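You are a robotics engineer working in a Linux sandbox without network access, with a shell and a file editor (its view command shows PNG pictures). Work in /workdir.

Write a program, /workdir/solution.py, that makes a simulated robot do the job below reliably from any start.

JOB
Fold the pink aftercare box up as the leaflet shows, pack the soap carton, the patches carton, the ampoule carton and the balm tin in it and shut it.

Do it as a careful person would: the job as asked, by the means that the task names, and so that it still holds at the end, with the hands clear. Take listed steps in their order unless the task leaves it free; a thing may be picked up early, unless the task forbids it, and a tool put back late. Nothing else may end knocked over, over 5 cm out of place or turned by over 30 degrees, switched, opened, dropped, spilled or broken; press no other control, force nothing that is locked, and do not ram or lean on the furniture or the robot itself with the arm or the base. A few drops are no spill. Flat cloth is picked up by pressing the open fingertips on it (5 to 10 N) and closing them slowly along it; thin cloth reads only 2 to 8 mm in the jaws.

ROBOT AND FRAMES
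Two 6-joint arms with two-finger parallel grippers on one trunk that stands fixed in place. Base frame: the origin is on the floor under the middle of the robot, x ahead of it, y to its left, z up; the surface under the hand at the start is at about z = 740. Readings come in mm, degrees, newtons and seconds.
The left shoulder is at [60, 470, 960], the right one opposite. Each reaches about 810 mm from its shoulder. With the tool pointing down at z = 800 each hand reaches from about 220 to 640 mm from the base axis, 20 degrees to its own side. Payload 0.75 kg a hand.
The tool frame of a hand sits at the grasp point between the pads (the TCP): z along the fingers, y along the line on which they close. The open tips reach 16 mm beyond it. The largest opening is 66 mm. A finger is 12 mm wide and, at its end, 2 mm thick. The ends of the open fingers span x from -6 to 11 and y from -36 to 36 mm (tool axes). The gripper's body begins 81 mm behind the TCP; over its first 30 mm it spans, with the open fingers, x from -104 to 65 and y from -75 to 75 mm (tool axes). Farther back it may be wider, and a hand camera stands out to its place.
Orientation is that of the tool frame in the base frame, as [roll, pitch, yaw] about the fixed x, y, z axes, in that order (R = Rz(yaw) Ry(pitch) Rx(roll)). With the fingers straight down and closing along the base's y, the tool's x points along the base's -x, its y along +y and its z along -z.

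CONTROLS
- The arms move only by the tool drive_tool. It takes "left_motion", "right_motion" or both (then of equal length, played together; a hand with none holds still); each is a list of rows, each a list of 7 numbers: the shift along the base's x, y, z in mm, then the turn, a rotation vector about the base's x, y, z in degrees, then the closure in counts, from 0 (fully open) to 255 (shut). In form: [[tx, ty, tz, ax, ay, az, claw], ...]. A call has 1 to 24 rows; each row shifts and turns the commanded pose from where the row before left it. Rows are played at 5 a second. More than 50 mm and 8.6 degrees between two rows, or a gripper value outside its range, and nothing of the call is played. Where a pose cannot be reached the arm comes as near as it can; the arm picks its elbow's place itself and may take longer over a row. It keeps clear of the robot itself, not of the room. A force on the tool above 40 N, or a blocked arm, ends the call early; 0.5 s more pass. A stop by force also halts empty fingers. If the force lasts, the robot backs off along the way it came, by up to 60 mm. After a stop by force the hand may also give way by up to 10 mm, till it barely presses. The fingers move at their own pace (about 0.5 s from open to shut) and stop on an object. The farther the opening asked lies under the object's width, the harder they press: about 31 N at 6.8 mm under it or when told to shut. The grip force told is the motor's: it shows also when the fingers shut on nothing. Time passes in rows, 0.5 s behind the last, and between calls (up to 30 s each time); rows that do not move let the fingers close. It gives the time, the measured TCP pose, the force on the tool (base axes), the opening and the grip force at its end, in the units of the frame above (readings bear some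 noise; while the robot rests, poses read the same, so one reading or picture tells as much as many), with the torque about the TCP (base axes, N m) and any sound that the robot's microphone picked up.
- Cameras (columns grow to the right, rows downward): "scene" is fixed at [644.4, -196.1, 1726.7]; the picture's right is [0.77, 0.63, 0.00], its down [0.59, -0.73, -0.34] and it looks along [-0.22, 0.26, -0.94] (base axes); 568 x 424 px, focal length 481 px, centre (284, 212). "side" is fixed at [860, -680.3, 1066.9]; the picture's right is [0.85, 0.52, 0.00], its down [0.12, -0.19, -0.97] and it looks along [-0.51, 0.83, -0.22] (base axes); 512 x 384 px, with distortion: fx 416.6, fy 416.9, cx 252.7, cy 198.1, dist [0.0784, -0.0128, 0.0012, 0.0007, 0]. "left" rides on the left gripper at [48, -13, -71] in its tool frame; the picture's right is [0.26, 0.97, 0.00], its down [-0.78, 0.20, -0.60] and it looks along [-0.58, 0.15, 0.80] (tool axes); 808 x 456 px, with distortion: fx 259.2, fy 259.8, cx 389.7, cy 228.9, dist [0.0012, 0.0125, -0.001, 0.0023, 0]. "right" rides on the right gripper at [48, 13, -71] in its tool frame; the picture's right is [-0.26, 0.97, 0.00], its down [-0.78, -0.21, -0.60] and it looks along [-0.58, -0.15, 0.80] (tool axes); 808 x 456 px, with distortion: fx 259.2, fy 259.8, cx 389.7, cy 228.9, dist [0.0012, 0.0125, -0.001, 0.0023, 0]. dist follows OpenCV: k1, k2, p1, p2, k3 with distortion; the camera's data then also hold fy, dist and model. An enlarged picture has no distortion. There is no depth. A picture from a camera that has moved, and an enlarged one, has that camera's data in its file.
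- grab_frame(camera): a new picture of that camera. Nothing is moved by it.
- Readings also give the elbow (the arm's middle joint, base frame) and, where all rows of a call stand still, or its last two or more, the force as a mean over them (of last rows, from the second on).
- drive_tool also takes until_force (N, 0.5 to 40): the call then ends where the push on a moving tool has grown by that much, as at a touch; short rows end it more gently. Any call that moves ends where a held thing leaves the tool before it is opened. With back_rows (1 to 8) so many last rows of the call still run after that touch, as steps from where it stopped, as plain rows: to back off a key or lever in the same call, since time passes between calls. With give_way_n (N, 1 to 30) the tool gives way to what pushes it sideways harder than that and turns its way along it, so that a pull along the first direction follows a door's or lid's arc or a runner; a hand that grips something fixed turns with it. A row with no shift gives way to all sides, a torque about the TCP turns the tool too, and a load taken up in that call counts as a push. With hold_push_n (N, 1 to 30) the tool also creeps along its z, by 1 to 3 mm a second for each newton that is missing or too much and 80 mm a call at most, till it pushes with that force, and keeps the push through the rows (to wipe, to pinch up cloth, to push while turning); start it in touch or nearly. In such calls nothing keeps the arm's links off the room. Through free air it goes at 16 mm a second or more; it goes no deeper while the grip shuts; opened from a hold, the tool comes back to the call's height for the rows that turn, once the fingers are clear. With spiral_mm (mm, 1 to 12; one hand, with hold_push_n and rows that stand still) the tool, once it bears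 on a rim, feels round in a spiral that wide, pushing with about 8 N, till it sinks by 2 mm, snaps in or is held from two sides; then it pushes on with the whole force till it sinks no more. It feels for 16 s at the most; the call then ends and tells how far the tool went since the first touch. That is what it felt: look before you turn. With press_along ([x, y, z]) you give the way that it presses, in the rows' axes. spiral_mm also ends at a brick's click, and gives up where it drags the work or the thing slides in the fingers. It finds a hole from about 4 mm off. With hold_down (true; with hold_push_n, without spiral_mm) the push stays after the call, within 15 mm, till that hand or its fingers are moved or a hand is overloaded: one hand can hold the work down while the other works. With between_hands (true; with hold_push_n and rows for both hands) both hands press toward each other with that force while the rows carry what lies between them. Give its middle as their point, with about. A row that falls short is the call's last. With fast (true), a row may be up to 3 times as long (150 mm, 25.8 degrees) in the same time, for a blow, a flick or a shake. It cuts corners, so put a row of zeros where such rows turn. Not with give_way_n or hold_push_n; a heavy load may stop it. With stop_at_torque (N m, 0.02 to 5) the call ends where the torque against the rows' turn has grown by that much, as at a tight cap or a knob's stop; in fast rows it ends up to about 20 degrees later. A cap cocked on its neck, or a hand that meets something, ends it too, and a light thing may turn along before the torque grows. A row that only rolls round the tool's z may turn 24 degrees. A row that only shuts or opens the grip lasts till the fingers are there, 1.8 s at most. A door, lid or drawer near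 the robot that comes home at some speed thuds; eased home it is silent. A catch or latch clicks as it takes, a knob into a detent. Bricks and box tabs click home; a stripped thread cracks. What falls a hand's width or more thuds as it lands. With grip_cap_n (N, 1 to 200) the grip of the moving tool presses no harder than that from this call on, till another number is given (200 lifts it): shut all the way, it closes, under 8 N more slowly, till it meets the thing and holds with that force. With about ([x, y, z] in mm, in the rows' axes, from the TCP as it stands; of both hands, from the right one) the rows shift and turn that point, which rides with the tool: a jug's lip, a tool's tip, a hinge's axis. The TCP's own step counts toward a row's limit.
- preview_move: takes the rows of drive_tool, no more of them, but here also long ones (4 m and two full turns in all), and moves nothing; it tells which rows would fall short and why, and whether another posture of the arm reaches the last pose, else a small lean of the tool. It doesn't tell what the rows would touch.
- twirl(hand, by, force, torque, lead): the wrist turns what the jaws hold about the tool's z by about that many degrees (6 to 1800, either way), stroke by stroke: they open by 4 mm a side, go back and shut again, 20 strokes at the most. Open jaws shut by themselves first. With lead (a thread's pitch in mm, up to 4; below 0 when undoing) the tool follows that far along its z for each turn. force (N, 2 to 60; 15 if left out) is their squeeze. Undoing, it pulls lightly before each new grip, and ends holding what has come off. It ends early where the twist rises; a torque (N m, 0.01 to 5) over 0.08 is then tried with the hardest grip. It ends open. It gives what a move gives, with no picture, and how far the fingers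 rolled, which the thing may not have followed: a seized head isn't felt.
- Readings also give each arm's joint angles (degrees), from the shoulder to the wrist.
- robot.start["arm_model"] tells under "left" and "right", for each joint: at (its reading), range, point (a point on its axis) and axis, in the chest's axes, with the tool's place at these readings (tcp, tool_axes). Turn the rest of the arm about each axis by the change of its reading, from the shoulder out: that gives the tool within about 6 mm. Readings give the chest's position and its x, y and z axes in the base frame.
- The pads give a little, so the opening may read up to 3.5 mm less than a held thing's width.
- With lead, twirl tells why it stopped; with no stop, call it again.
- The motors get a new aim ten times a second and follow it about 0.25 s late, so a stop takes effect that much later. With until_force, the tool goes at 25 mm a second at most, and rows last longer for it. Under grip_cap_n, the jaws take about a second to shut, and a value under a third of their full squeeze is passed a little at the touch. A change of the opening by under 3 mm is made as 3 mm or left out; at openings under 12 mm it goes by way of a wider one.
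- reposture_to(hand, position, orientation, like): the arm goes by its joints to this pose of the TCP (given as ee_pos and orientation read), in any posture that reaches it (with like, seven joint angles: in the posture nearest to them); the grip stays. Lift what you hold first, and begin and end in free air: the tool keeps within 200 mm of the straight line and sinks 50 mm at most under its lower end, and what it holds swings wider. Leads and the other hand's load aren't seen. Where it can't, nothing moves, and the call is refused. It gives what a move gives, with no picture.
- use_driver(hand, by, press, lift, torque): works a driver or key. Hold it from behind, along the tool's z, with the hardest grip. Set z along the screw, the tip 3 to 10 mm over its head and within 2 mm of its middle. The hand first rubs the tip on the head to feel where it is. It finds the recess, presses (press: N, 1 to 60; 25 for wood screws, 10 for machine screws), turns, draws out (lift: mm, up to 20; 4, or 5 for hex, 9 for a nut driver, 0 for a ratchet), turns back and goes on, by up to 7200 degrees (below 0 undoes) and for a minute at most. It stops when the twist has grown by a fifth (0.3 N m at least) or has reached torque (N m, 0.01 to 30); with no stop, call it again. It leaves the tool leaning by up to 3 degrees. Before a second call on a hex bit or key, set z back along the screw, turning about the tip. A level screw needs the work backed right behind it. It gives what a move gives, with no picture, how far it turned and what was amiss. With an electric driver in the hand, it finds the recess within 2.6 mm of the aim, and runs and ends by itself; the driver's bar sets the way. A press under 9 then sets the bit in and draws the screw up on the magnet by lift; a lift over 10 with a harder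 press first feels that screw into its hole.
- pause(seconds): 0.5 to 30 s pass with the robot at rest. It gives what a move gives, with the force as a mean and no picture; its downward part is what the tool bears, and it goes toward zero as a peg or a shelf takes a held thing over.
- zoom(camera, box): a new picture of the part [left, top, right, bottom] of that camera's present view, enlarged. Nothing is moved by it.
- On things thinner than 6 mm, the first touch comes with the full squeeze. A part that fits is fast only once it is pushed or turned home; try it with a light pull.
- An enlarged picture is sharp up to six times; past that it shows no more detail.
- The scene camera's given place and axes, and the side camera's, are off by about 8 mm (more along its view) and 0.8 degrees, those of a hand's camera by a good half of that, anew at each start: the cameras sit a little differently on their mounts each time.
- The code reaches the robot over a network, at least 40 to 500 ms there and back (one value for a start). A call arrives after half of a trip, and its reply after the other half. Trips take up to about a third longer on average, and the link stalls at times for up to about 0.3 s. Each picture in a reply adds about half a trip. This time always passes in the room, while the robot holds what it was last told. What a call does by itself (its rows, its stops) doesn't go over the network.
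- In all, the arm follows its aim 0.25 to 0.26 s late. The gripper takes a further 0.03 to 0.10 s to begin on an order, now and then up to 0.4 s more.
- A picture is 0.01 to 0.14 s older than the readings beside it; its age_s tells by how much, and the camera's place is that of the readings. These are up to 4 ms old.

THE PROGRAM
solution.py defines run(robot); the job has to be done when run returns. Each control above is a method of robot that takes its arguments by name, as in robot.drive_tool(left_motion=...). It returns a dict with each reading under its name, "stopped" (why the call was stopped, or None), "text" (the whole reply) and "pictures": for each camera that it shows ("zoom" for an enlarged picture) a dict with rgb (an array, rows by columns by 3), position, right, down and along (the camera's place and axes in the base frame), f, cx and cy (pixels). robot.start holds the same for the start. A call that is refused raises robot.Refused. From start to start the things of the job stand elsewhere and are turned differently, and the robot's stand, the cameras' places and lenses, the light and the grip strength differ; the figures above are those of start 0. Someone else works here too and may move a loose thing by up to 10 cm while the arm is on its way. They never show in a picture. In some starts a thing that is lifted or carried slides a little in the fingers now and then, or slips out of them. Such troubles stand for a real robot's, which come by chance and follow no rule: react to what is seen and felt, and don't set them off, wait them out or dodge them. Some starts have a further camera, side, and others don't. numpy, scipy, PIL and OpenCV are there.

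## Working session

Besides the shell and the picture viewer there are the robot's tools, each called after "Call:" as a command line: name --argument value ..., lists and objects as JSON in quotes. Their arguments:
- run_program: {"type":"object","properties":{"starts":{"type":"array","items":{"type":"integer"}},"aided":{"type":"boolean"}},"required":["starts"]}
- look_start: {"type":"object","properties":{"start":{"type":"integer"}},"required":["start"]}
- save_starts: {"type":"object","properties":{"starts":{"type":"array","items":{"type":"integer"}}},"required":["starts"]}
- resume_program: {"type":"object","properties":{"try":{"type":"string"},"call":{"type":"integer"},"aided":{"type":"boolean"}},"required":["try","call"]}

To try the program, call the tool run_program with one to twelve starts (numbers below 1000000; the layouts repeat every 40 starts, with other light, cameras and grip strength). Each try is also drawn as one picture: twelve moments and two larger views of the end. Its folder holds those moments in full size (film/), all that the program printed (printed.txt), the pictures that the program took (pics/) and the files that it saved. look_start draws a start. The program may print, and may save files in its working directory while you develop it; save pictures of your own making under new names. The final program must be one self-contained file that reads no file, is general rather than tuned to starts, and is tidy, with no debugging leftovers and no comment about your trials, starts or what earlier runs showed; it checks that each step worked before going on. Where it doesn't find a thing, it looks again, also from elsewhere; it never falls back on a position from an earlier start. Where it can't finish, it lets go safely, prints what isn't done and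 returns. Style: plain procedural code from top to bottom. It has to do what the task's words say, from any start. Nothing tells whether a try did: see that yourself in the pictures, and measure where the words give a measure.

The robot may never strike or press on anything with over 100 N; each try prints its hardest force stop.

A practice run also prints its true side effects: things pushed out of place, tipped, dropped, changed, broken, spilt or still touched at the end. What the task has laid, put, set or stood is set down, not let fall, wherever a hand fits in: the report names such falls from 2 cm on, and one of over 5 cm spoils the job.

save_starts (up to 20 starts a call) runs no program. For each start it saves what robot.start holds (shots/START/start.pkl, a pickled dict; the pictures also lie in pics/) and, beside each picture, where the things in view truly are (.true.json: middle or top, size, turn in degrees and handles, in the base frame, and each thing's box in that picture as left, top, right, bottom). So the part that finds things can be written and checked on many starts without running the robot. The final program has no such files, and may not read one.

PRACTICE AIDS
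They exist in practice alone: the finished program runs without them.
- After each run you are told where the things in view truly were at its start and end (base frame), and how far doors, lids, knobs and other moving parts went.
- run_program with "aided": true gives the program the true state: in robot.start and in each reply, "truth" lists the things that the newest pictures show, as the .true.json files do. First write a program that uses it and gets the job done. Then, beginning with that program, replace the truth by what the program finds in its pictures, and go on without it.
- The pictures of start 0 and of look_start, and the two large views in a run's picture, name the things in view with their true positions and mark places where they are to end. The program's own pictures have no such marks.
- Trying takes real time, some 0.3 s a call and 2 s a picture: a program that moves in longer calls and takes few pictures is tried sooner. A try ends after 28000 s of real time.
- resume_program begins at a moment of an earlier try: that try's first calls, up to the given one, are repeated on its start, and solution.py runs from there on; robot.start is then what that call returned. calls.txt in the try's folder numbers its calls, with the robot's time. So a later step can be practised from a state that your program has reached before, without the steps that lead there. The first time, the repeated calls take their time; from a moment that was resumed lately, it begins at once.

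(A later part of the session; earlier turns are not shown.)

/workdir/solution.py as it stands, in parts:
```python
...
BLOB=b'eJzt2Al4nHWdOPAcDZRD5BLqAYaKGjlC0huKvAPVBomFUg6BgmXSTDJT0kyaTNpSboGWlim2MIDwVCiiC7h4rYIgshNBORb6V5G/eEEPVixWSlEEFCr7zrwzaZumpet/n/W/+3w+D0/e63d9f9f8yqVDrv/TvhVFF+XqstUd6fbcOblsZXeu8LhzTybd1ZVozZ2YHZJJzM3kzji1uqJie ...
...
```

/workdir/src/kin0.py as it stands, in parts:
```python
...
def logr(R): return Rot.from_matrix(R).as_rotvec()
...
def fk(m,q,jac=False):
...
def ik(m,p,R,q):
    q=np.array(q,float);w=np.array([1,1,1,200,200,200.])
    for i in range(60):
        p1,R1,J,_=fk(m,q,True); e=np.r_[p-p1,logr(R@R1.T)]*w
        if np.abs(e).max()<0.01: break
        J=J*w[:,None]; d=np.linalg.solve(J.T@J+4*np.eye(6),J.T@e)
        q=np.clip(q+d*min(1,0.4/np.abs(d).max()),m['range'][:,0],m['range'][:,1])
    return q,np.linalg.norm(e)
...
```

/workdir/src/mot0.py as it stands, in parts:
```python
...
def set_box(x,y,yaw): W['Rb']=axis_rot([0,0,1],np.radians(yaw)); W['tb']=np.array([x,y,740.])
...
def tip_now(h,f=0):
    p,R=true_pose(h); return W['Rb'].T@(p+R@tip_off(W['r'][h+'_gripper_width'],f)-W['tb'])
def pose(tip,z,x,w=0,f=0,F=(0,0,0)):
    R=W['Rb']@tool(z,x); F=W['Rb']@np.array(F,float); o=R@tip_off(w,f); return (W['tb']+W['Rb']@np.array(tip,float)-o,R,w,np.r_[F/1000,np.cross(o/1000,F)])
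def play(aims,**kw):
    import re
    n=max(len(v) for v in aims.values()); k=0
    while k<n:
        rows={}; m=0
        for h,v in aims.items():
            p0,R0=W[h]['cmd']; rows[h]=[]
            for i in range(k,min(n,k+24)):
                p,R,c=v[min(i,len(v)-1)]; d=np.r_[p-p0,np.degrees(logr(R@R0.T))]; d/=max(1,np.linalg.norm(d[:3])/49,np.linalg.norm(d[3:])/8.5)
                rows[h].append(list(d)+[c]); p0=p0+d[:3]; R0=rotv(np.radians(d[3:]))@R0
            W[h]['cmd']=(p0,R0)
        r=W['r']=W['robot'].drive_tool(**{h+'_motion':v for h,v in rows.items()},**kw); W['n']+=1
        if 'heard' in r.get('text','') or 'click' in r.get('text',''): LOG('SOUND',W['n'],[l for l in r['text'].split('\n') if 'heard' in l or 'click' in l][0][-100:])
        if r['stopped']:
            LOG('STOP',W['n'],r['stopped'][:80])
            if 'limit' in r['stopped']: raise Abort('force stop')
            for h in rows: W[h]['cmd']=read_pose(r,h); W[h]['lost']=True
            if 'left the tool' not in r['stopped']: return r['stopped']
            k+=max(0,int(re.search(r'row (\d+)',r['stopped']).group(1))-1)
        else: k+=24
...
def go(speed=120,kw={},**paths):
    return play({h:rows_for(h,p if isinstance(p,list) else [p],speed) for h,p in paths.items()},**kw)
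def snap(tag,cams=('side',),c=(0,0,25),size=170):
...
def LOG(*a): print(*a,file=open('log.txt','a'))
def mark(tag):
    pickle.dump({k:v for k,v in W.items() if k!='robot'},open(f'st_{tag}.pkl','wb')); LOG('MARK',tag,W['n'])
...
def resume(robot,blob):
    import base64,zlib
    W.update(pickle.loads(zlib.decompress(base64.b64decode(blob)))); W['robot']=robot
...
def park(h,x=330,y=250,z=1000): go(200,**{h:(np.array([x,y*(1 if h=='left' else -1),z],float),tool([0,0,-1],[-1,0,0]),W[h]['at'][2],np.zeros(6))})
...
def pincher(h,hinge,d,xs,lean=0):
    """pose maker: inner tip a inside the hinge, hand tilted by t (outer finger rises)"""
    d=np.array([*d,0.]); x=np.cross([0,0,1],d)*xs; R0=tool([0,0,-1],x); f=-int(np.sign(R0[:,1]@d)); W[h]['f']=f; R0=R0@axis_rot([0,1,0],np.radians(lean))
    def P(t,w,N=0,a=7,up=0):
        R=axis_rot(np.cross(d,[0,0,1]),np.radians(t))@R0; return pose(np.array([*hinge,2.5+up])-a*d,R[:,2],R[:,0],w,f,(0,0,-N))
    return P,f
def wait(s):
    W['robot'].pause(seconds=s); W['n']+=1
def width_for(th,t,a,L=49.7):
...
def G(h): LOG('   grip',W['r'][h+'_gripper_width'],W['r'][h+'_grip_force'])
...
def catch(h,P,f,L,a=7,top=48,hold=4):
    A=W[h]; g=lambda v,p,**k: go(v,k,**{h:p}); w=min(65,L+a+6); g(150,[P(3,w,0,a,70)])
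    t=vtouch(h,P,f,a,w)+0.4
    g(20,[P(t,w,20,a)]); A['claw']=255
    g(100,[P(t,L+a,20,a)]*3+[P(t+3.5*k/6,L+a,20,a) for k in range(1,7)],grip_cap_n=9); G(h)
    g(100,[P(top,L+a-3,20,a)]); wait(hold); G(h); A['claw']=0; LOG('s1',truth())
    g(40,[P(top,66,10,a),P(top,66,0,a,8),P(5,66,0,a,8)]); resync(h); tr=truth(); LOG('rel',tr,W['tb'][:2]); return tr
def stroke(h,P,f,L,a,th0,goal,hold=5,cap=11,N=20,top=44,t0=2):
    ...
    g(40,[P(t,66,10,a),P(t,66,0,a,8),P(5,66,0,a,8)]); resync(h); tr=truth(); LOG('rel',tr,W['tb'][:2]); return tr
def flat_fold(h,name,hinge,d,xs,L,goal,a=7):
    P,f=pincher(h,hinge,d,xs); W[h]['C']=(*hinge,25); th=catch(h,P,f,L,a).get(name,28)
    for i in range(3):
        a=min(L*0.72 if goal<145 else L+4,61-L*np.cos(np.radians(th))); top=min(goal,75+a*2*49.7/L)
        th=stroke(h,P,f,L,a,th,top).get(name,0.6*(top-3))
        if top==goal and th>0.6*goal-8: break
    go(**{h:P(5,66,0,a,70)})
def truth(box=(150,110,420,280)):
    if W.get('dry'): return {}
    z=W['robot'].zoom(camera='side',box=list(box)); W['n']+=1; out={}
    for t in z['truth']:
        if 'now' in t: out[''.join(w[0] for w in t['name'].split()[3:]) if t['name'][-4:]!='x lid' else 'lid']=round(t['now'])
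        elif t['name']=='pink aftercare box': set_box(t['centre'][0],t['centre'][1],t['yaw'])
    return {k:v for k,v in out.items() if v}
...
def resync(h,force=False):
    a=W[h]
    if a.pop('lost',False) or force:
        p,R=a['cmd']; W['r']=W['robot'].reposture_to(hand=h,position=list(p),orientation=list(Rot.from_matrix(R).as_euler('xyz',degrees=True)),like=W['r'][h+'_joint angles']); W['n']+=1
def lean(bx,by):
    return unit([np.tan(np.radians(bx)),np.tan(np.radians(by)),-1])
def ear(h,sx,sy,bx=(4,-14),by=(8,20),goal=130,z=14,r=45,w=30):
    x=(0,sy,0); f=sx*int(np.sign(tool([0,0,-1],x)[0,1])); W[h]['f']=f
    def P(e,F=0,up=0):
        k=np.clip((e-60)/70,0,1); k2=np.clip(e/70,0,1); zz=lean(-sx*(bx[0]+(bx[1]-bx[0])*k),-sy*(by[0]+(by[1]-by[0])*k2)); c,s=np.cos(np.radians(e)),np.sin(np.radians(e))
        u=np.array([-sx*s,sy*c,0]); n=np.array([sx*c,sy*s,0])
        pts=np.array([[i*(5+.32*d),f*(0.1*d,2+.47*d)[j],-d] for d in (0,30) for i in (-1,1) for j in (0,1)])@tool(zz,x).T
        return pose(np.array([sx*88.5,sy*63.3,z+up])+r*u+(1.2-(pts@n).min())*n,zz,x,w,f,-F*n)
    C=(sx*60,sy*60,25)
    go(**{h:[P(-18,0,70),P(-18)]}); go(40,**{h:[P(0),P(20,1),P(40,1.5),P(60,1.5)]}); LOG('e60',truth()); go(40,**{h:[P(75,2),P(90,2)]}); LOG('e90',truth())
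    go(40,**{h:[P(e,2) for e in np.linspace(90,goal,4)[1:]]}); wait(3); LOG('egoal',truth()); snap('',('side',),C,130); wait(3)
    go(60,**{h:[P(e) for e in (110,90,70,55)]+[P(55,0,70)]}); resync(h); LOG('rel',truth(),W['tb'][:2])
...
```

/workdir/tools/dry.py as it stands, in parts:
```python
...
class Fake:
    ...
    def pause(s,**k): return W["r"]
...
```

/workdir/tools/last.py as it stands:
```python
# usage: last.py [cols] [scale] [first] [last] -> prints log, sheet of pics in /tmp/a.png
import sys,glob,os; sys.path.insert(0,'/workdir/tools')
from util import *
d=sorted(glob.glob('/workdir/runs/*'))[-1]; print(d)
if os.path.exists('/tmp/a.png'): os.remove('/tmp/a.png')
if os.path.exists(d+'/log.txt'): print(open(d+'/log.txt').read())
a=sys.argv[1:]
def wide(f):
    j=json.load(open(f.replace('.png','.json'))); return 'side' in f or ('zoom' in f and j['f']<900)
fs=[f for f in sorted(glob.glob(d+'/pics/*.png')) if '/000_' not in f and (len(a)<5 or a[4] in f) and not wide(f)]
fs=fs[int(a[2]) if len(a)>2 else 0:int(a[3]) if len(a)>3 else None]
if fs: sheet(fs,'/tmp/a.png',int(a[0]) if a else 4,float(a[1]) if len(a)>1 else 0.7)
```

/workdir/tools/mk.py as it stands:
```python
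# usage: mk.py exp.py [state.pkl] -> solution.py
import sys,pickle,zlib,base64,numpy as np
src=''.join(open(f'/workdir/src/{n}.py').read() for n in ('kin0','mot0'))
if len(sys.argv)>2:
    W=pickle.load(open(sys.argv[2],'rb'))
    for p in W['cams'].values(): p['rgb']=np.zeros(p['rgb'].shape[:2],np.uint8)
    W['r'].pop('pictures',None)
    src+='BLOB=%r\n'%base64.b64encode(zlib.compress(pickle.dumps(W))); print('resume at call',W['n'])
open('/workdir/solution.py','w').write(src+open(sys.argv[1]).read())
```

```bash
cd /workdir && python tools/last.py 2 0.8
```

```text
/workdir/runs/040_start5
cap12 {'iw': 121, 'fw': 90, 'wt': 57, 'ls': 88, 'rs': 88, 'rbe': -6} [  5.6 -57.   13.1] 9.2 11.8 [-51.8  51.2   2.9] [0.1, 2.2, 27.1]
touch {'iw': 119, 'fw': 90, 'wt': 61, 'ls': 88, 'rs': 88, 'bw': -1, 'rbe': -6} [  5.6 -57.9  12.8] 8.6 11.1 [-71.  -61.1  55.2] [-1.5, 1.1, 7.9]
MARK ridge 357
5 {'iw': 116, 'fw': 90, 'wt': 63, 'ls': 88, 'rs': 88, 'bw': -1, 'rbe': -6} [  5.5 -58.   12.7] 8.6 12.1 [-70.8 -62.1  55.2] [-1.9, 3.4, 15.0]
10 {'fw': 90, 'iw': 112, 'wt': 68, 'ls': 88, 'rs': 88, 'bw': -1, 'rbe': -6} [  5.6 -57.8  12.2] 8.6 12.1 [-70.7 -61.   54.7] [0.9, 0.1, 15.0]
 364 {'box': [372.0, 102.0, 742.0, -31.0, 0], 'fw': 90, 'iw': 112, 'wt': 68, 'rfe': 90, 'ls': 88, 'rs': 88, 'bw': -1, 'rbe': -6} ('l', [-70.7, -61.0, 54.7], [0.9, 0.1, 15.0]) ('r', [5.6, -57.8, 12.2], [-4.1, -6.5, 13.2])
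15 {'fw': 90, 'iw': 100, 'wt': 80, 'ls': 89, 'rs': 89, 'rbe': -6} [  5.6 -57.7  10.7] 8.9 12.9 [-70.9 -60.2  53.3] [1.6, 0.1, 18.4]
20 {'fw': 90, 'iw': 100, 'wt': 80, 'ls': 89, 'rs': 89, 'rbe': -6} [  5.6 -57.7  10.6] 8.9 12.1 [-70.9 -60.2  53.3] [2.1, -1.3, 22.0]
25 {'fw': 90, 'iw': 99, 'wt': 82, 'ls': 89, 'rs': 89, 'rbe': -6} [  5.6 -57.7  10.6] 8.9 12.7 [-71.  -60.1  53.2] [1.7, 0.0, 25.4]
 374 {'box': [372.0, 102.0, 742.0, -31.0, 0], 'fw': 90, 'iw': 99, 'wt': 82, 'rfe': 90, 'ls': 89, 'rs': 89, 'rbe': -6} ('l', [-71.0, -60.1, 53.2], [1.7, 0.0, 25.4]) ('r', [5.6, -57.7, 10.6], [-3.1, -4.6, 10.2])
up {'fw': 90, 'iw': 97, 'wt': 84, 'rs': 89, 'ls': 89, 'rbe': -6} [  5.4 -57.8  10.2] 8.9 12.8 [-112.1   29.6  130.6] [3.2, -4.6, -1.6]
rel {'wt': 82, 'iw': 97, 'fw': 90, 'rs': 89, 'ls': 89, 'rbe': -6} [374. 103.]
 382 {'box': [374.0, 103.0, 742.0, -31.0, 0], 'wt': 82, 'iw': 97, 'fw': 90, 'rfe': 90, 'rs': 89, 'ls': 89, 'rbe': -6} ('l', [-113.9, 27.8, 131.1], [2.6, -5.3, -2.8]) ('r', [7.1, -43.5, 80.6], [6.5, 11.5, -1.5])
MARK rolled 382
```

View /tmp/a.png

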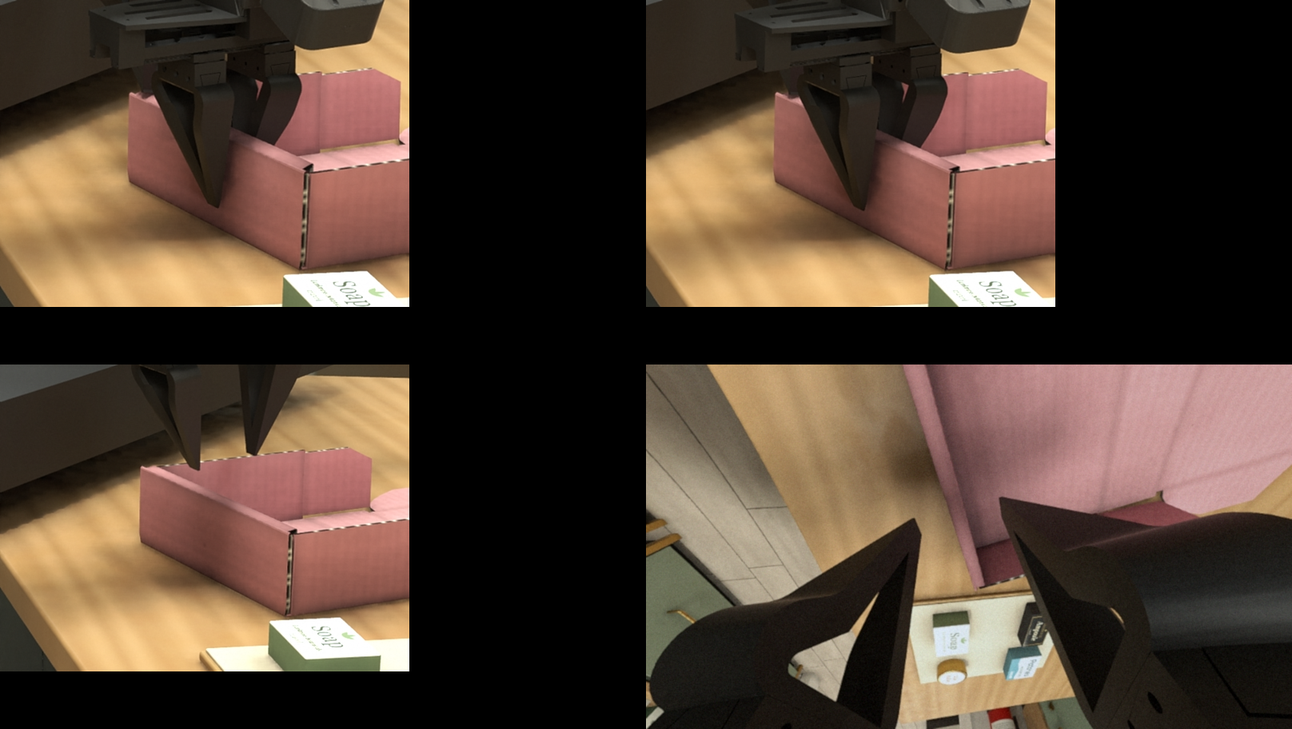

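```bash
cd /workdir
tail -32 runs/040_start5/calls.txt | head -30; cat runs/040_start5/printed.txt | head
```

```text
351 642.1 s zoom
352 644.3 s drive_tool
353 644.3 s zoom
354 647.5 s drive_tool
355 650.1 s drive_tool
356 651.3 s drive_tool
357 651.3 s zoom
358 652.7 s drive_tool
359 654.3 s pause
360 654.3 s zoom
361 655.7 s drive_tool
362 657.3 s pause
363 657.3 s zoom
364 657.4 s zoom
365 658.8 s drive_tool
366 660.4 s pause
367 660.4 s zoom
368 661.8 s drive_tool
369 663.4 s pause
370 663.5 s zoom
371 664.9 s drive_tool
372 666.4 s pause
373 666.5 s zoom
374 666.5 s zoom
375 669.1 s pause
376 673.7 s drive_tool
377 673.8 s zoom
378 675.0 s drive_tool
379 679.8 s drive_tool
380 679.8 s zoom
```

```bash
cd /workdir && python - <<'E'
s=open('src/mot0.py').read()
s=s.replace("""        if 'heard' in r.get('text','') or 'click' in r.get('text',''): LOG('SOUND',W['n'],[l for l in r['text'].split('\\n') if 'heard' in l or 'click' in l][0][-100:])\n""","        odd(r)\n")
s=s.replace("W['robot'].pause(seconds=s); W['n']+=1","r=W['robot'].pause(seconds=s); W['n']+=1; odd(r)")
s+='''
def odd(r):
    o=[l[:110] for l in r.get('text','').split('\\n') if l and not l.startswith(('clock','left_','right_','chest','right joints','left joints','truth'))]
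    if o and not W.get('dry'): LOG('  TEXT',W['n'],o[:2])
def hold_front(down=12,x0=8):
    h='right'; x=(-1,0,0); W[h]['f']=0
    P=lambda z,d=0,w=30: pose([x0,-63,z],lean(0,2),x,w,0,(0,0,-d))
    go(**{h:[P(80)]}); go(60,**{h:[P(22)]}); W[h]['claw']=255
    go(30,dict(grip_cap_n=25),**{h:[P(22,0,9)]*7}); go(30,**{h:[P(22,down,9)]}); G(h); W[h]['hold']=(P(22,0,9),P(22),P(85))
def let_front():
    a,b,c=W['right']['hold']; go(30,right=a); W['right']['claw']=0; go(60,right=[b,c]); resync('right')
'''
s=s.replace("def ear(h,sx,sy,bx=(4,-14),by=(8,20),goal=130,z=14,r=45,w=30):\n    x=(0,sy,0);","def ear(h,sx,sy,bx=(4,-14),by=(8,20),goal=130,z=14,r=45,w=30):\n    x=(0,-1,0);")
s=s.replace("wait(3); LOG('egoal',truth()); snap('',('side',),C,130); wait(3)","wait(5); LOG('egoal',truth())")
s=s.replace("if 'now' in t: out[''.join(w[0] for w in t['name'].split()[3:]) if t['name'][-4:]!='x lid' else 'lid']=round(t['now'])","if 'now' in t and not any(t['name'].endswith(k) for k in W.get('skip',())): out[''.join(w[0] for w in t['name'].split()[3:]) if t['name'][-5:]!='x lid' else 'lid']=round(t['now'])")
open('src/mot0.py','w').write(s)
E
cat > exp/e5.py <<'E'
def main(robot):
    resume(robot,BLOB); truth(); hold_front()
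    def Q(z,F=0,y=-62.5): return pose([-68,y,z],lean(21,-10),(0,-1,0),0,0,(0,0,-F))
    go(left=[Q(90),Q(68)]); go(25,left=[Q(54),Q(53,30)]); wait(2); LOG(truth(),W['r']['left_wrist_force']); go(left=[Q(56),Q(90),pose([-110,30,130],lean(21,-10),(0,-1,0))]); LOG(truth())
    W['skip']=('side','front ear'); mark('hold')
    ear('left',-1,1,goal=140); ear('left',1,1,goal=140); snap('',('side',),(0,80,25),170); mark('be')
    W['skip']=('side','front ear','wall top','inner wall','front wall')
    flat_fold('left','rlw',(82,194),(1,0),-1,42,145); mark('rw')
    flat_fold('left','llw',(-82,194),(-1,0),1,42,145); mark('lw')
    flat_fold('left','lf',(0,240.7),(0,1),1,43.3,165); mark('flap'); snap('',('side','left'),(0,150,25),170)
E
python tools/mk.py exp/e5.py runs/040_start5/st_rolled.pkl && python tools/dry.py
```

```text
resume at call 382
  call 383 {'rreach': 13}
  call 384 {'rreach': 14, 'rlim': 9}
  call 385 {'rlim': 9}
  call 386 {'rlim': 9}
  call 387 {'hands': 8}
  call 388 {'lplat': 16, 'hands': 8}
{}   call 390 {'lplat': 16, 'hands': 10}
{} e60 e90   call 394 {'hands': 4}
egoal   call 396 {'hands': 12}
rel e60 e90   call 400 {'hands': 2}
egoal   call 402 {'hands': 12}
rel    call 406 {'lreach': 12, 'llim': 5}
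V   call 407 {'llim': 6}
  call 409 {'lpitch': 6}
s1   call 411 {'lpitch': 5}
rel   call 416 {'lpitch': 4}
  call 417 {'lpitch': 11}
23.9 s   call 422 {'lpitch': 5}
rel   call 425 {'lpitch': 11}
  call 426 {'lpitch': 4}
  call 427 {'lpitch': 4}
46 s   call 429 {'lpitch': 4}
rel V s1 rel 23.9 s rel 46 s rel V s1 rel 22.8 s rel 47.3 s rel  
```

```bash
cd /workdir && python - <<'E'
s=open('src/mot0.py').read()
s=s.replace("def flat_fold(h,name,hinge,d,xs,L,goal,a=7):\n    P,f=pincher(h,hinge,d,xs);","def flat_fold(h,name,hinge,d,xs,L,goal,a=7,ln=0):\n    P,f=pincher(h,hinge,d,xs,ln);")
open('src/mot0.py','w').write(s)
E
for ln in 12 -12; do for xs in 1 -1; do
cat > exp/e5.py <<E
def main(robot):
    resume(robot,BLOB); truth(); hold_front()
    flat_fold('left','rlw',(82,200),(1,0),$xs,42,145,ln=$ln); mark('rw')
E
echo $ln $xs; python tools/mk.py exp/e5.py runs/040_start5/st_rolled.pkl && python tools/dry.py | tr '\n' ' ' | cut -c 120-700; echo; done; done
```

```text
12 1
resume at call 382
e left 30 [561. 217. 829.] [ 44.  11. 121. -23.  26. 175.] unreachable left 30 [561. 217. 829.] [ 44.  11. 121. -23.  26. 175.]  

12 -1
resume at call 382
 {'lreach': 6, 'llim': 2} V   call 391 {'lreach': 11, 'llim': 4}   call 392 {'llim': 9} s1 rel   call 404 {'ltable': 14} 23.9 s rel 46 s rel  

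-12 1
resume at call 382
 {'lreach': 7, 'llim': 2} V   call 392 {'lreach': 11, 'llim': 4}   call 393 {'llim': 9} unreachable left 62 [545. 235. 770.] [  19.   40.  103.   93.   20. -175.] unreachable left 62 [545. 235. 770.] [  19.   40.  103.   93.   20. -175.]  

-12 -1
resume at call 382
 {'lreach': 14, 'llim': 5} V   call 391 {'llim': 7} unreachable left 101 [544. 233. 770.] [  30.   39.  105. -114.   13.  175.] unreachable left 101 [544. 233. 770.] [  30.   39.  105. -114.   13.  175.]  
```

```bash
cd /workdir && cat >> src/mot0.py <<'E'
def carry(x,y,yaw,down=12,x0=8):
    P=lambda z,d=0,w=30: pose([x0,-63,z],lean(0,2),(-1,0,0),w,0,(0,0,-d))
    go(30,right=P(22,0,9)); set_box(x,y,yaw); go(40,right=[P(22,0,9),P(22,down,9)]); W['right']['hold']=(P(22,0,9),P(22),P(85)); truth(); LOG('carried',W['tb'],np.degrees(logr(W['Rb'])[2]))
E
cat > exp/e5.py <<'E'
def main(robot):
    resume(robot,BLOB); truth(); hold_front()
    def Q(z,F=0,y=-62.5): return pose([-68,y,z],lean(21,-10),(0,-1,0),0,0,(0,0,-F))
    go(left=[Q(90),Q(68)]); go(25,left=[Q(54),Q(53,30)]); wait(2); LOG(truth(),W['r']['left_wrist_force']); go(left=[Q(56),Q(90),pose([-110,30,130],lean(21,-10),(0,-1,0))]); LOG(truth())
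    W['skip']=('side','front ear'); carry(364,106,-18); mark('hold')
    ear('left',-1,1,by=(8,27),goal=138); ear('left',1,1,by=(8,27),goal=138); snap('',('side',),(0,80,25),170); mark('be')
    W['skip']=('side','front ear','wall top','inner wall','front wall')
    flat_fold('left','rlw',(82,194),(1,0),-1,42,145); mark('rw')
    flat_fold('left','llw',(-82,194),(-1,0),1,42,145); mark('lw')
    flat_fold('left','lf',(0,240.7),(0,1),1,43.3,165); mark('flap'); snap('',('side','left'),(0,150,25),170)
E
python tools/mk.py exp/e5.py runs/040_start5/st_rolled.pkl && python tools/dry.py
```

```text
resume at call 382
  call 383 {'rreach': 13}
  call 384 {'rreach': 14, 'rlim': 9}
  call 385 {'rlim': 9}
  call 386 {'rlim': 9}
  call 387 {'hands': 8}
  call 388 {'lplat': 16, 'hands': 8}
{}   call 390 {'lplat': 16, 'hands': 10}
{}   call 391 {'rlim': 9}
  call 392 {'rlim': 8}
carried e60 e90   call 396 {'hands': 13}
egoal   call 398 {'hands': 22}
rel e60 e90   call 402 {'hands': 12}
egoal   call 404 {'hands': 22}
rel  V unreachable left 76 [499. 269. 770.] [  27.   32.  114. -100.    5.  175.]
unreachable left 76 [499. 269. 770.] [  27.   32.  114. -100.    5.  175.] 
```

```bash
cd /workdir && cp exp/e5.py exp/e6.py; for ln in 12 0 -12; do for xs in 1 -1; do
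cat > exp/e5.py <<E
def main(robot):
    resume(robot,BLOB); truth(); hold_front(); carry(364,106,-18)
    flat_fold('left','rlw',(82,200),(1,0),$xs,42,145,ln=$ln); mark('rw')
E
echo $ln $xs `python tools/mk.py exp/e5.py runs/040_start5/st_rolled.pkl >/dev/null && python tools/dry.py | tr '\n' ' ' | sed 's/.*carried//' | cut -c 1-200`; done; done
```

```text
12 1 V s1 rel call 406 {'ltable': 14} 23.9 s rel 46 s rel
12 -1 V call 395 {'lpitch': 12} s1 call 397 {'lpitch': 12} rel call 402 {'lpitch': 12} call 406 {'ltable': 14} 23.9 s rel call 411 {'lpitch': 12} 46 s call 415 {'lpitch': 12} rel
0 1 V call 395 {'lpitch': 5} s1 call 397 {'lpitch': 5} rel call 402 {'lpitch': 5} 23.9 s call 408 {'lpitch': 7} rel call 411 {'lpitch': 6} call 412 {'lpitch': 10} call 413 {'lpitch': 7} 46
0 -1 V unreachable left 85 [501. 274. 770.] [ 26. 32. 114. -103. 4. 175.] unreachable left 85 [501. 274. 770.] [ 26. 32. 114. -103. 4. 175.]
-12 1 V unreachable left 51 [501. 273. 770.] [ 20. 33. 114. 101. 11. -175.] unreachable left 51 [501. 273. 770.] [ 20. 33. 114. 101. 11. -175.]
-12 -1 V unreachable left 28 [500. 271. 770.] [ 32. 34. 112. -82. 20. 175.] unreachable left 28 [500. 271. 770.] [ 32. 34. 112. -82. 20. 175.]
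```

```bash
cd /workdir && sed "s/(82,194),(1,0),-1,42,145)/(82,194),(1,0),1,42,145,ln=10)/" exp/e6.py > exp/e5.py && python tools/mk.py exp/e5.py runs/040_start5/st_rolled.pkl && python tools/dry.py | tail -3
```

```text
resume at call 382
egoal   call 404 {'hands': 22}
rel  unreachable left 29 [519. 254. 829.] [ 28.  26. 101.  11.  36. 175.]
unreachable left 29 [519. 254. 829.] [ 28.  26. 101.  11.  36. 175.] 
```

Call:
resume_program --try "040_start5" --call 382 --aided true

```text
start 5: the program ran to its end; ended at 739 s after 35 calls; force stops 0; side effects: care box front is still touched; care box inner is still touched; picture: runs/041_start5/film.png
truly, at the start (base frame, mm): pink aftercare box middle [338.0, 89.0, 741.0], turned -21.0 degrees; soap carton middle [477.0, -87.0, 758.0], turned -48.0 degrees; pink aftercare box inside top [339.0, 91.0, 743.0], turned -21.0 degrees; patches carton middle [626.0, -88.0, 757.0], turned -48.0 degrees; ampoule carton middle [559.0, -13.0, 757.0], turned -48.0 degrees; balm tin middle [544.0, -161.0, 757.0], turned -48.0 degrees; pink aftercare box back wall middle [371.0, 176.0, 741.0], turned to -0.0 degrees (shut 90.0, open 0.0); pink aftercare box front wall middle [306.0, 3.0, 741.0], turned to -0.0 degrees (shut 90.0, open 0.0); pink aftercare box left side middle [233.0, 129.0, 741.0], turned to -0.0 degrees (shut 90.0, open 0.0); pink aftercare box right side middle [443.0, 50.0, 741.0], turned to -0.0 degrees (shut 90.0, open 0.0); pink aftercare box left back ear middle [266.0, 215.0, 741.0], turned to 0.0 degrees (shut 90.0, open 0.0); pink aftercare box wall top middle [295.0, -24.0, 741.0], turned to -0.0 degrees (shut 90.0, open 0.0); pink aftercare box right back ear middle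 [475.0, 136.0, 741.0], turned to 0.0 degrees (shut 90.0, open 0.0); pink aftercare box left front ear middle [201.0, 42.0, 741.0], turned to -0.0 degrees (shut 90.0, open 0.0); pink aftercare box right front ear middle [410.0, -37.0, 741.0], turned to -0.0 degrees (shut 90.0, open 0.0); pink aftercare box inner wall middle [285.0, -51.0, 741.0], turned to -0.0 degrees (shut 90.0, open 0.0)
truly, at the end (base frame, mm): pink aftercare box middle [363.0, 103.0, 742.0], turned -18.0 degrees; soap carton middle [480.0, -94.0, 758.0], turned -46.0 degrees; pink aftercare box inside top [363.0, 105.0, 743.0], turned -18.0 degrees; patches carton middle [628.0, -90.0, 757.0], turned -46.0 degrees; ampoule carton middle [559.0, -18.0, 757.0], turned -46.0 degrees; balm tin middle [549.0, -166.0, 757.0], turned -46.0 degrees; pink aftercare box inner wall middle [344.0, 46.0, 768.0], turned to 95.5 degrees (shut 90.0, open 0.0); pink aftercare box front wall middle [342.0, 40.0, 767.0], turned to 89.6 degrees (shut 90.0, open 0.0); pink aftercare box wall top middle [343.0, 43.0, 793.0], turned to 85.0 degrees (shut 90.0, open 0.0); pink aftercare box right front ear middle [398.0, 25.0, 768.0], turned to 89.6 degrees (shut 90.0, open 0.0); pink aftercare box right back ear middle [439.0, 149.0, 768.0], turned to 82.4 degrees (shut 90.0, open 0.0); pink aftercare box right side middle [445.0, 76.0, 767.0], turned to 89.0 degrees (shut 90.0, open 0.0); pink aftercare box back wall middle [392.0, 191.0, 742.0], turned to -0.5 degrees (shut 90.0, open 0.0); pink aftercare box left side middle [280.0, 130.0, 767.0], turned to 89.0 degrees (shut 90.0, open 0.0); pink aftercare box left back ear middle [328.0, 184.0, 768.0], turned to 85.5 degrees (shut 90.0, open 0.0); pink aftercare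 box lid middle [419.0, 274.0, 742.0], turned to 0.2 degrees (shut 90.0, open 0.0)
truly, parts that move: pink aftercare box back wall turns from 90 (shut) to 0 (open) degrees: -0 at the start, -0.7 to 0.1 on the way, -0.5 at the end; pink aftercare box front wall turns from 90 (shut) to 0 (open) degrees: -0 at the start, -0 to 90.5 on the way, 89.6 at the end; pink aftercare box left side turns from 90 (shut) to 0 (open) degrees: -0 at the start, -0 to 89 on the way, 89 at the end; pink aftercare box right side turns from 90 (shut) to 0 (open) degrees: -0 at the start, -0 to 89 on the way, 89 at the end; pink aftercare box left back ear turns from 90 (shut) to 0 (open) degrees: 0 at the start, -0.5 to 146.6 on the way, 85.5 at the end; pink aftercare box wall top turns from 90 (shut) to 0 (open) degrees: -0 at the start, -0 to 85 on the way, 85 at the end; pink aftercare box right back ear turns from 90 (shut) to 0 (open) degrees: 0 at the start, -6.1 to 141.5 on the way, 82.4 at the end; pink aftercare box left front ear turns from 90 (shut) to 0 (open) degrees: -0 at the start, -0 to -0 on the way, -0 at the end
unreachable left 31 [518. 251. 829.] [ 28.  26. 101.  11.  36. 175.]
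```

```bash
cd /workdir && python tools/last.py 3 0.8
```

```text
/workdir/runs/041_start5
   grip 8.6 25.5
{'iw': 96, 'fw': 90, 'wt': 85, 'ls': 89, 'rs': 89, 'rbe': -6} [2.0, -1.7, 30.8]
{'iw': 96, 'fw': 90, 'wt': 85, 'rs': 89, 'ls': 89, 'rbe': -6}
carried [363. 104. 740.] -18.0
MARK hold 396
e60 {'iw': 96, 'fw': 90, 'wt': 85, 'lbe': 58, 'bw': -1, 'rbe': -6}
e90 {'iw': 96, 'fw': 90, 'wt': 85, 'lbe': 96, 'bw': -1, 'rbe': -6}
egoal {'iw': 96, 'fw': 90, 'wt': 85, 'lbe': 147, 'bw': -1, 'rbe': -6}
rel {'iw': 96, 'fw': 90, 'wt': 85, 'lbe': 86, 'rbe': -6} [363. 104.]
e60 {'iw': 96, 'fw': 90, 'wt': 85, 'rbe': 65, 'lbe': 86}
e90 {'iw': 96, 'fw': 90, 'wt': 85, 'rbe': 97, 'lbe': 86}
egoal {'iw': 96, 'fw': 90, 'wt': 85, 'rbe': 142, 'lbe': 86}
rel {'iw': 96, 'fw': 90, 'wt': 85, 'rbe': 82, 'lbe': 86} [363. 103.]
 417 {'box': [363.0, 103.0, 742.0, -18.0, 0], 'iw': 96, 'fw': 90, 'wt': 85, 'rfe': 90, 'rbe': 82, 'rs': 89, 'ls': 89, 'lbe': 86} ('l', [52.4, 92.9, 84.5], [-0.3, 1.4, -3.8]) ('r', [7.1, -61.8, 16.1], [-2.1, -2.3, 14.3])
MARK be 417
unreachable left 31 [518. 251. 829.] [ 28.  26. 101.  11.  36. 175.]
```

```bash
cd /workdir && cat >> src/mot0.py <<'E'
def posture(h,p,R):
    M=W[h]['M']; best=None
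    for q3 in (0,-1.2,1.2):
        for q5 in (-2,0,2):
            q,e=ik(M,p,R,[0.7,0.5,1.6,q3,1.0,q5]); c=e*100+abs(q[3])+abs(q[5])*.3+(q[4]<0)*5
            if best is None or c<best[0]: best=(c,q)
    return best[1]
def travel(h,target):
    a=W[h]; q0=a['q']; q1=posture(h,*target[:2]); n=int(np.abs(q1-q0).max()/0.1)+2
    go(200,**{h:[(*fk(a['M'],q0+(q1-q0)*k/n),target[2],np.zeros(6)) for k in range(1,n+1)]})
E
sed -i "s/w=min(65,L+a+6); g(150,\[P(3,w,0,a,70)\])/w=min(65,L+a+6); travel(h,P(3,w,0,a,90))/; s/go(\*\*{h:P(5,66,0,a,70)})/go(**{h:P(5,66,0,a,90)})/" src/mot0.py
cat > exp/e5.py <<'E'
def main(robot):
    resume(robot,BLOB)
    W['skip']=('side','front ear','wall top','inner wall','front wall','back ear')
    flat_fold('left','rlw',(82,194),(1,0),1,42,145,ln=10); mark('rw')
    flat_fold('left','llw',(-82,194),(-1,0),1,42,145); mark('lw')
    flat_fold('left','lf',(0,240.7),(0,1),1,43.3,165); mark('flap'); snap('',('side','left'),(0,150,25),170)
E
python tools/mk.py exp/e5.py runs/041_start5/st_be.pkl && python tools/dry.py
```

```text
resume at call 417
V s1 rel 23.9 s rel 46 s rel V s1 rel 23.9 s rel 46 s rel V s1 rel 22.8 s rel 47.3 s rel  
```

Call:
resume_program --try "041_start5" --call 417 --aided true

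```text
start 5: the program ran to its end; ended at 979 s after 132 calls; force stops 0; side effects: care box front is still touched; care box inner is still touched; picture: runs/042_start5/film.png
truly, at the start (base frame, mm): pink aftercare box middle [338.0, 89.0, 741.0], turned -21.0 degrees; soap carton middle [477.0, -87.0, 758.0], turned -48.0 degrees; pink aftercare box inside top [339.0, 91.0, 743.0], turned -21.0 degrees; patches carton middle [626.0, -88.0, 757.0], turned -48.0 degrees; ampoule carton middle [559.0, -13.0, 757.0], turned -48.0 degrees; balm tin middle [544.0, -161.0, 757.0], turned -48.0 degrees; pink aftercare box back wall middle [371.0, 176.0, 741.0], turned to -0.0 degrees (shut 90.0, open 0.0); pink aftercare box front wall middle [306.0, 3.0, 741.0], turned to -0.0 degrees (shut 90.0, open 0.0); pink aftercare box left side middle [233.0, 129.0, 741.0], turned to -0.0 degrees (shut 90.0, open 0.0); pink aftercare box right side middle [443.0, 50.0, 741.0], turned to -0.0 degrees (shut 90.0, open 0.0); pink aftercare box left back ear middle [266.0, 215.0, 741.0], turned to 0.0 degrees (shut 90.0, open 0.0); pink aftercare box wall top middle [295.0, -24.0, 741.0], turned to -0.0 degrees (shut 90.0, open 0.0); pink aftercare box right back ear middle [475.0, 136.0, 741.0], turned to 0.0 degrees (shut 90.0, open 0.0); pink aftercare box left front ear middle [201.0, 42.0, 741.0], turned to -0.0 degrees (shut 90.0, open 0.0); pink aftercare box right front ear middle [410.0, -37.0, 741.0], turned to -0.0 degrees (shut 90.0, open 0.0); pink aftercare box inner wall middle [285.0, -51.0, 741.0], turned to -0.0 degrees (shut 90.0, open 0.0)
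truly, at the end (base frame, mm): pink aftercare box middle [361.0, 102.0, 742.0], turned -17.0 degrees; soap carton middle [480.0, -94.0, 758.0], turned -46.0 degrees; pink aftercare box inside top [361.0, 103.0, 743.0], turned -17.0 degrees; patches carton middle [628.0, -90.0, 757.0], turned -46.0 degrees; ampoule carton middle [559.0, -18.0, 757.0], turned -46.0 degrees; balm tin middle [549.0, -166.0, 757.0], turned -46.0 degrees; pink aftercare box inner wall middle [343.0, 44.0, 768.0], turned to 96.6 degrees (shut 90.0, open 0.0); pink aftercare box front wall middle [341.0, 38.0, 767.0], turned to 89.6 degrees (shut 90.0, open 0.0); pink aftercare box wall top middle [342.0, 41.0, 793.0], turned to 83.9 degrees (shut 90.0, open 0.0); pink aftercare box right front ear middle [397.0, 24.0, 768.0], turned to 89.6 degrees (shut 90.0, open 0.0); pink aftercare box lid flap middle [431.0, 328.0, 762.0], turned to 99.1 degrees (shut 90.0, open 0.0); pink aftercare box right side middle [444.0, 76.0, 767.0], turned to 88.9 degrees (shut 90.0, open 0.0); pink aftercare box left side middle [278.0, 128.0, 767.0], turned to 88.9 degrees (shut 90.0, open 0.0); pink aftercare box lid middle [414.0, 273.0, 742.0], turned to 0.2 degrees (shut 90.0, open 0.0); pink aftercare box left lid wing middle [335.0, 301.0, 760.0], turned to 85.4 degrees (shut 90.0, open 0.0); pink aftercare box right back ear middle [437.0, 148.0, 768.0], turned to 82.3 degrees (shut 90.0, open 0.0)
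truly, parts that move: pink aftercare box back wall turns from 90 (shut) to 0 (open) degrees: -0 at the start, -1.5 to -0 on the way, -0.4 at the end; pink aftercare box front wall turns from 90 (shut) to 0 (open) degrees: -0 at the start, -0 to 89.7 on the way, 89.6 at the end; pink aftercare box left side turns from 90 (shut) to 0 (open) degrees: -0 at the start, -0 to 89 on the way, 88.9 at the end; pink aftercare box right side turns from 90 (shut) to 0 (open) degrees: -0 at the start, -0 to 89 on the way, 88.9 at the end; pink aftercare box left back ear turns from 90 (shut) to 0 (open) degrees: 0 at the start, -0.5 to 146.6 on the way, 85.2 at the end; pink aftercare box wall top turns from 90 (shut) to 0 (open) degrees: -0 at the start, -0 to 85 on the way, 83.9 at the end; pink aftercare box right back ear turns from 90 (shut) to 0 (open) degrees: 0 at the start, -6 to 141.5 on the way, 82.3 at the end; pink aftercare box left front ear turns from 90 (shut) to 0 (open) degrees: -0 at the start, -0 to -0 on the way, -0 at the end
```

```bash
cd /workdir && python tools/last.py 2 1
```

```text
/workdir/runs/042_start5
V 1.8 -1.2 0.0 0.4 -3.8
   grip 51.5 7.5
   grip 0.0 21.1
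s1 {'rlw': 12, 'bw': -1}
rel {'rlw': 12, 'lid': -1, 'bw': -1} [363. 103.]
   grip 64.4 7.5
23.3 [(63, 34, 56, 52.5, 4.0, 8), (80, 44, 50, 44.6, 5.7, 17), (88, 44, 45, 41.6, 8.1, 15), (97, 44, 40, 40.9, 8.1, 17), (105, 44, 35, 39.3, 10.4, 16)]
s {'rlw': 54, 'lf': 1} [356. 102.]
rel {'rlw': 29, 'lf': 1} [356. 103.]
   grip 65.3 6.6
  TEXT 448 ['stopped in row 2 (left hand): the held thing left the tool; the commanded pose is now the measured one']
STOP 448 stopped in row 2 (left hand): the held thing left the tool; the commanded pose i
  TEXT 449 ['stopped in row 1 (left hand): the held thing left the tool; the commanded pose is now the measured one']
STOP 449 stopped in row 1 (left hand): the held thing left the tool; the commanded pose i
29.1 [(63, 20, 57, 53.5, 4.8, 7), (81, 30, 50, 46.5, 3.3, 7), (98, 38, 43, 41.6, 0.8, 10), (107, 42, 38, 38.9, 9.5, 15), (115, 44, 33, 38.9, 9.2, 15)]
s {'rlw': 57, 'lf': 1} [349. 103.]
rel {'rlw': 29, 'lf': 1} [355. 104.]
   grip 53.1 1.0
24.3 [(63, 22, 53, 47.9, 0.1, 9), (81, 32, 47, 40.3, 0.2, 7), (98, 42, 40, 32.0, 0.1, 19), (107, 44, 35, 32.0, 0.2, 18), (115, 44, 29, 25.1, 0.1, 20), (124, 44, 22, 18.2, 0.2, 21), (132, 44, 18, 18.2, 0.1, 21)]
s {'rlw': 16, 'lf': 1} [358. 103.]
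rel {'rlw': 16, 'lf': 1} [360. 102.]
MARK rw 473
V 1.8 -0.7 0.4 1.2 -3.9
   grip 45.9 7.3
   grip 41.9 6.4
s1 {'llw': 54, 'lf': 1}
rel {'llw': 28, 'lid': -1, 'lf': 1} [361. 102.]
   grip 61.4 7.0
  TEXT 492 ['stopped in row 1 (left hand): the held thing left the tool; the commanded pose is now the measured one']
STOP 492 stopped in row 1 (left hand): the held thing left the tool; the commanded pose i
24.8 [(63, 22, 54, 51.5, 7.9, 23), (80, 32, 48, 43.6, 1.5, 21), (97, 42, 41, 36.6, 2.6, 24), (106, 44, 36, 34.0, 0.0, 15), (114, 44, 30, 26.1, 0.1, 18), (123, 44, 24, 20.1, 0.0, 16), (132, 44, 19, 15.5, 0.1, 17)]
s {'llw': 124, 'lf': 1, 'bw': -1} [361. 101.]
rel {'llw': 72, 'lf': 1} [364.  99.]
46 [(112, 26, 43, 41.6, 0.1, 20), (129, 36, 36, 34.0, 0.1, 22), (145, 33, 29, 27.1, 0.1, 11)]
s {'llw': 145, 'lf': 1} [364. 100.]
rel {'llw': 85, 'lf': 1} [363. 100.]
MARK lw 511
V 1.7 -0.9 0.2 0.4 -3.5
   grip 45.5 7.7
   grip 40.3 5.8
s1 {'lf': 51, 'llw': 85, 'rlw': 16}
rel {'lf': 26, 'llw': 85, 'rlw': 16} [361. 100.]
   grip 62.4 7.9
23.9 [(59, 22, 55, 53.5, 8.3, 23), (84, 38, 47, 42.2, 0.6, 23), (101, 44, 39, 31.4, 0.0, 22), (109, 44, 33, 31.7, 0.1, 26), (117, 44, 27, 25.4, 0.1, 26), (126, 44, 21, 16.8, 0.1, 23)]
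s {'lf': 123, 'llw': 85, 'rlw': 16} [361. 100.]
rel {'lf': 72, 'llw': 85, 'rlw': 16} [361. 100.]
47.3 [(106, 22, 47, 45.2, 0.0, 22), (122, 32, 40, 38.6, 0.0, 22), (140, 35, 32, 30.0, 0.0, 16), (156, 28, 24, 22.4, 0.1, 10), (165, 20, 21, 18.8, 0.0, 10)]
s {'lf': 167, 'llw': 85, 'rlw': 16} [361. 101.]
rel {'lf': 99, 'llw': 85, 'rlw': 16} [361. 102.]
MARK flap 547
 549 {'box': [361.0, 102.0, 742.0, -17.0, 0], 'iw': 97, 'fw': 90, 'wt': 84, 'rfe': 90, 'lf': 99, 'rs': 89, 'ls': 89, 'llw': 85, 'rbe': 82} ('l', [-0.6, 193.6, 93.1], [0.0, -1.2, -2.8]) ('r', [7.3, -62.6, 15.6], [1.6, 1.5, 2.2])
```

```bash
cd /workdir
cat >> src/mot0.py <<'E'
def dirv(a): return np.array([0,np.cos(np.radians(a)),np.sin(np.radians(a))])
def lid_geo(b,T,r,out=0): return np.array([0,66.5,1.2])+51*dirv(b)+r*dirv(T)+out*dirv(T-90)
def back_up(lf,h='left',top=92):
    W[h]['f']=0
    def P(T,w,out=0): return pose(lid_geo(T,T,123.2)+(20+out)*dirv(T+lf),-dirv(T+lf-12),(-1,0,0),w)
    travel(h,P(0,30,70)); go(60,**{h:P(0,30)}); W[h]['claw']=255; go(30,dict(grip_cap_n=15),**{h:[P(0,3)]*4}); G(h)
    go(60,**{h:[P(T,3) for T in np.linspace(0,top,12)]}); wait(5); LOG('up',truth(),W['tb'][:2]); snap('',('side',),(0,60,80),200)
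    go(60,**{h:[P(T,3) for T in np.linspace(top,52,5)]}); W[h]['claw']=0; go(60,**{h:[P(52,30)]*2+[P(52,30,60)]}); resync(h); tr=truth(); LOG('rel',tr,W['tb'][:2]); return tr
def shut(b0,T0,h='left'):
    W[h]['f']=0
    def P(b,T,F=0,d=(0,0,0)):
        ln=np.interp(T,(50,110,170),(22,10,0)); return pose(lid_geo(b,T,105,np.interp(T,(50,90,110,160),(16,8,4,1.2)))+d,lean(0,-ln),(-1,0,0),0,0,F*dirv(T+90))
    go(**{h:[(W[h]['at'][0]+[0,0,70],*W[h]['at'][1:])]}); travel(h,P(b0,T0,d=(0,35,90))); go(**{h:[P(b0,T0,d=(0,25,-5))]})
    B=lambda T: np.interp(T,(T0,110,160,180),(b0,66,78,90))
    for Ts in ((T0,70,80,90,100,110),(120,130,140),(150,160),(165,170),(175,180)):
        go(50,**{h:[P(B(T),T,2) for T in Ts]}); wait(1); LOG(Ts[-1],truth(),tip_now(h).round(1),W['r'][h+'_wrist_force'])
        if Ts[-1] in (140,160,180): snap('',('side',),(0,0,50),150)
    for F in (8,16,24): go(30,**{h:[P(92,180,F)]}); wait(3); LOG(F,truth(),tip_now(h).round(1),W['r'][h+'_wrist_force'])
    go(30,**{h:[P(90,180),P(90,180,d=(0,0,30))]}); go(**{h:P(90,180,d=(0,0,130))}); wait(5); LOG('rel',truth()); snap('',('side',),(0,0,50),150)
E
cat > exp/e5.py <<'E'
def main(robot):
    resume(robot,BLOB); let_front(); park('right')
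    P,f=pincher('left',(82,194),(1,0),1,8); th=16; L=42; goal=145; travel('left',P(3,66,0,20,90))
    for i in range(4):
        a=min(L+4,61-L*np.cos(np.radians(th))); top=min(goal,75+a*2*49.7/L)
        th=stroke('left',P,f,L,a,th,top,top=36).get('rlw',0.6*(top-3))
        if th>0.6*goal-8: break
    go(left=P(5,66,0,a,90)); mark('rw')
E
python tools/mk.py exp/e5.py runs/042_start5/st_flap.pkl && python tools/dry.py
```

```text
resume at call 547
  call 548 {'rlim': 8}
  call 549 {'rreach': 10, 'rlim': 8}
20.6 s rel 46 s rel 
```

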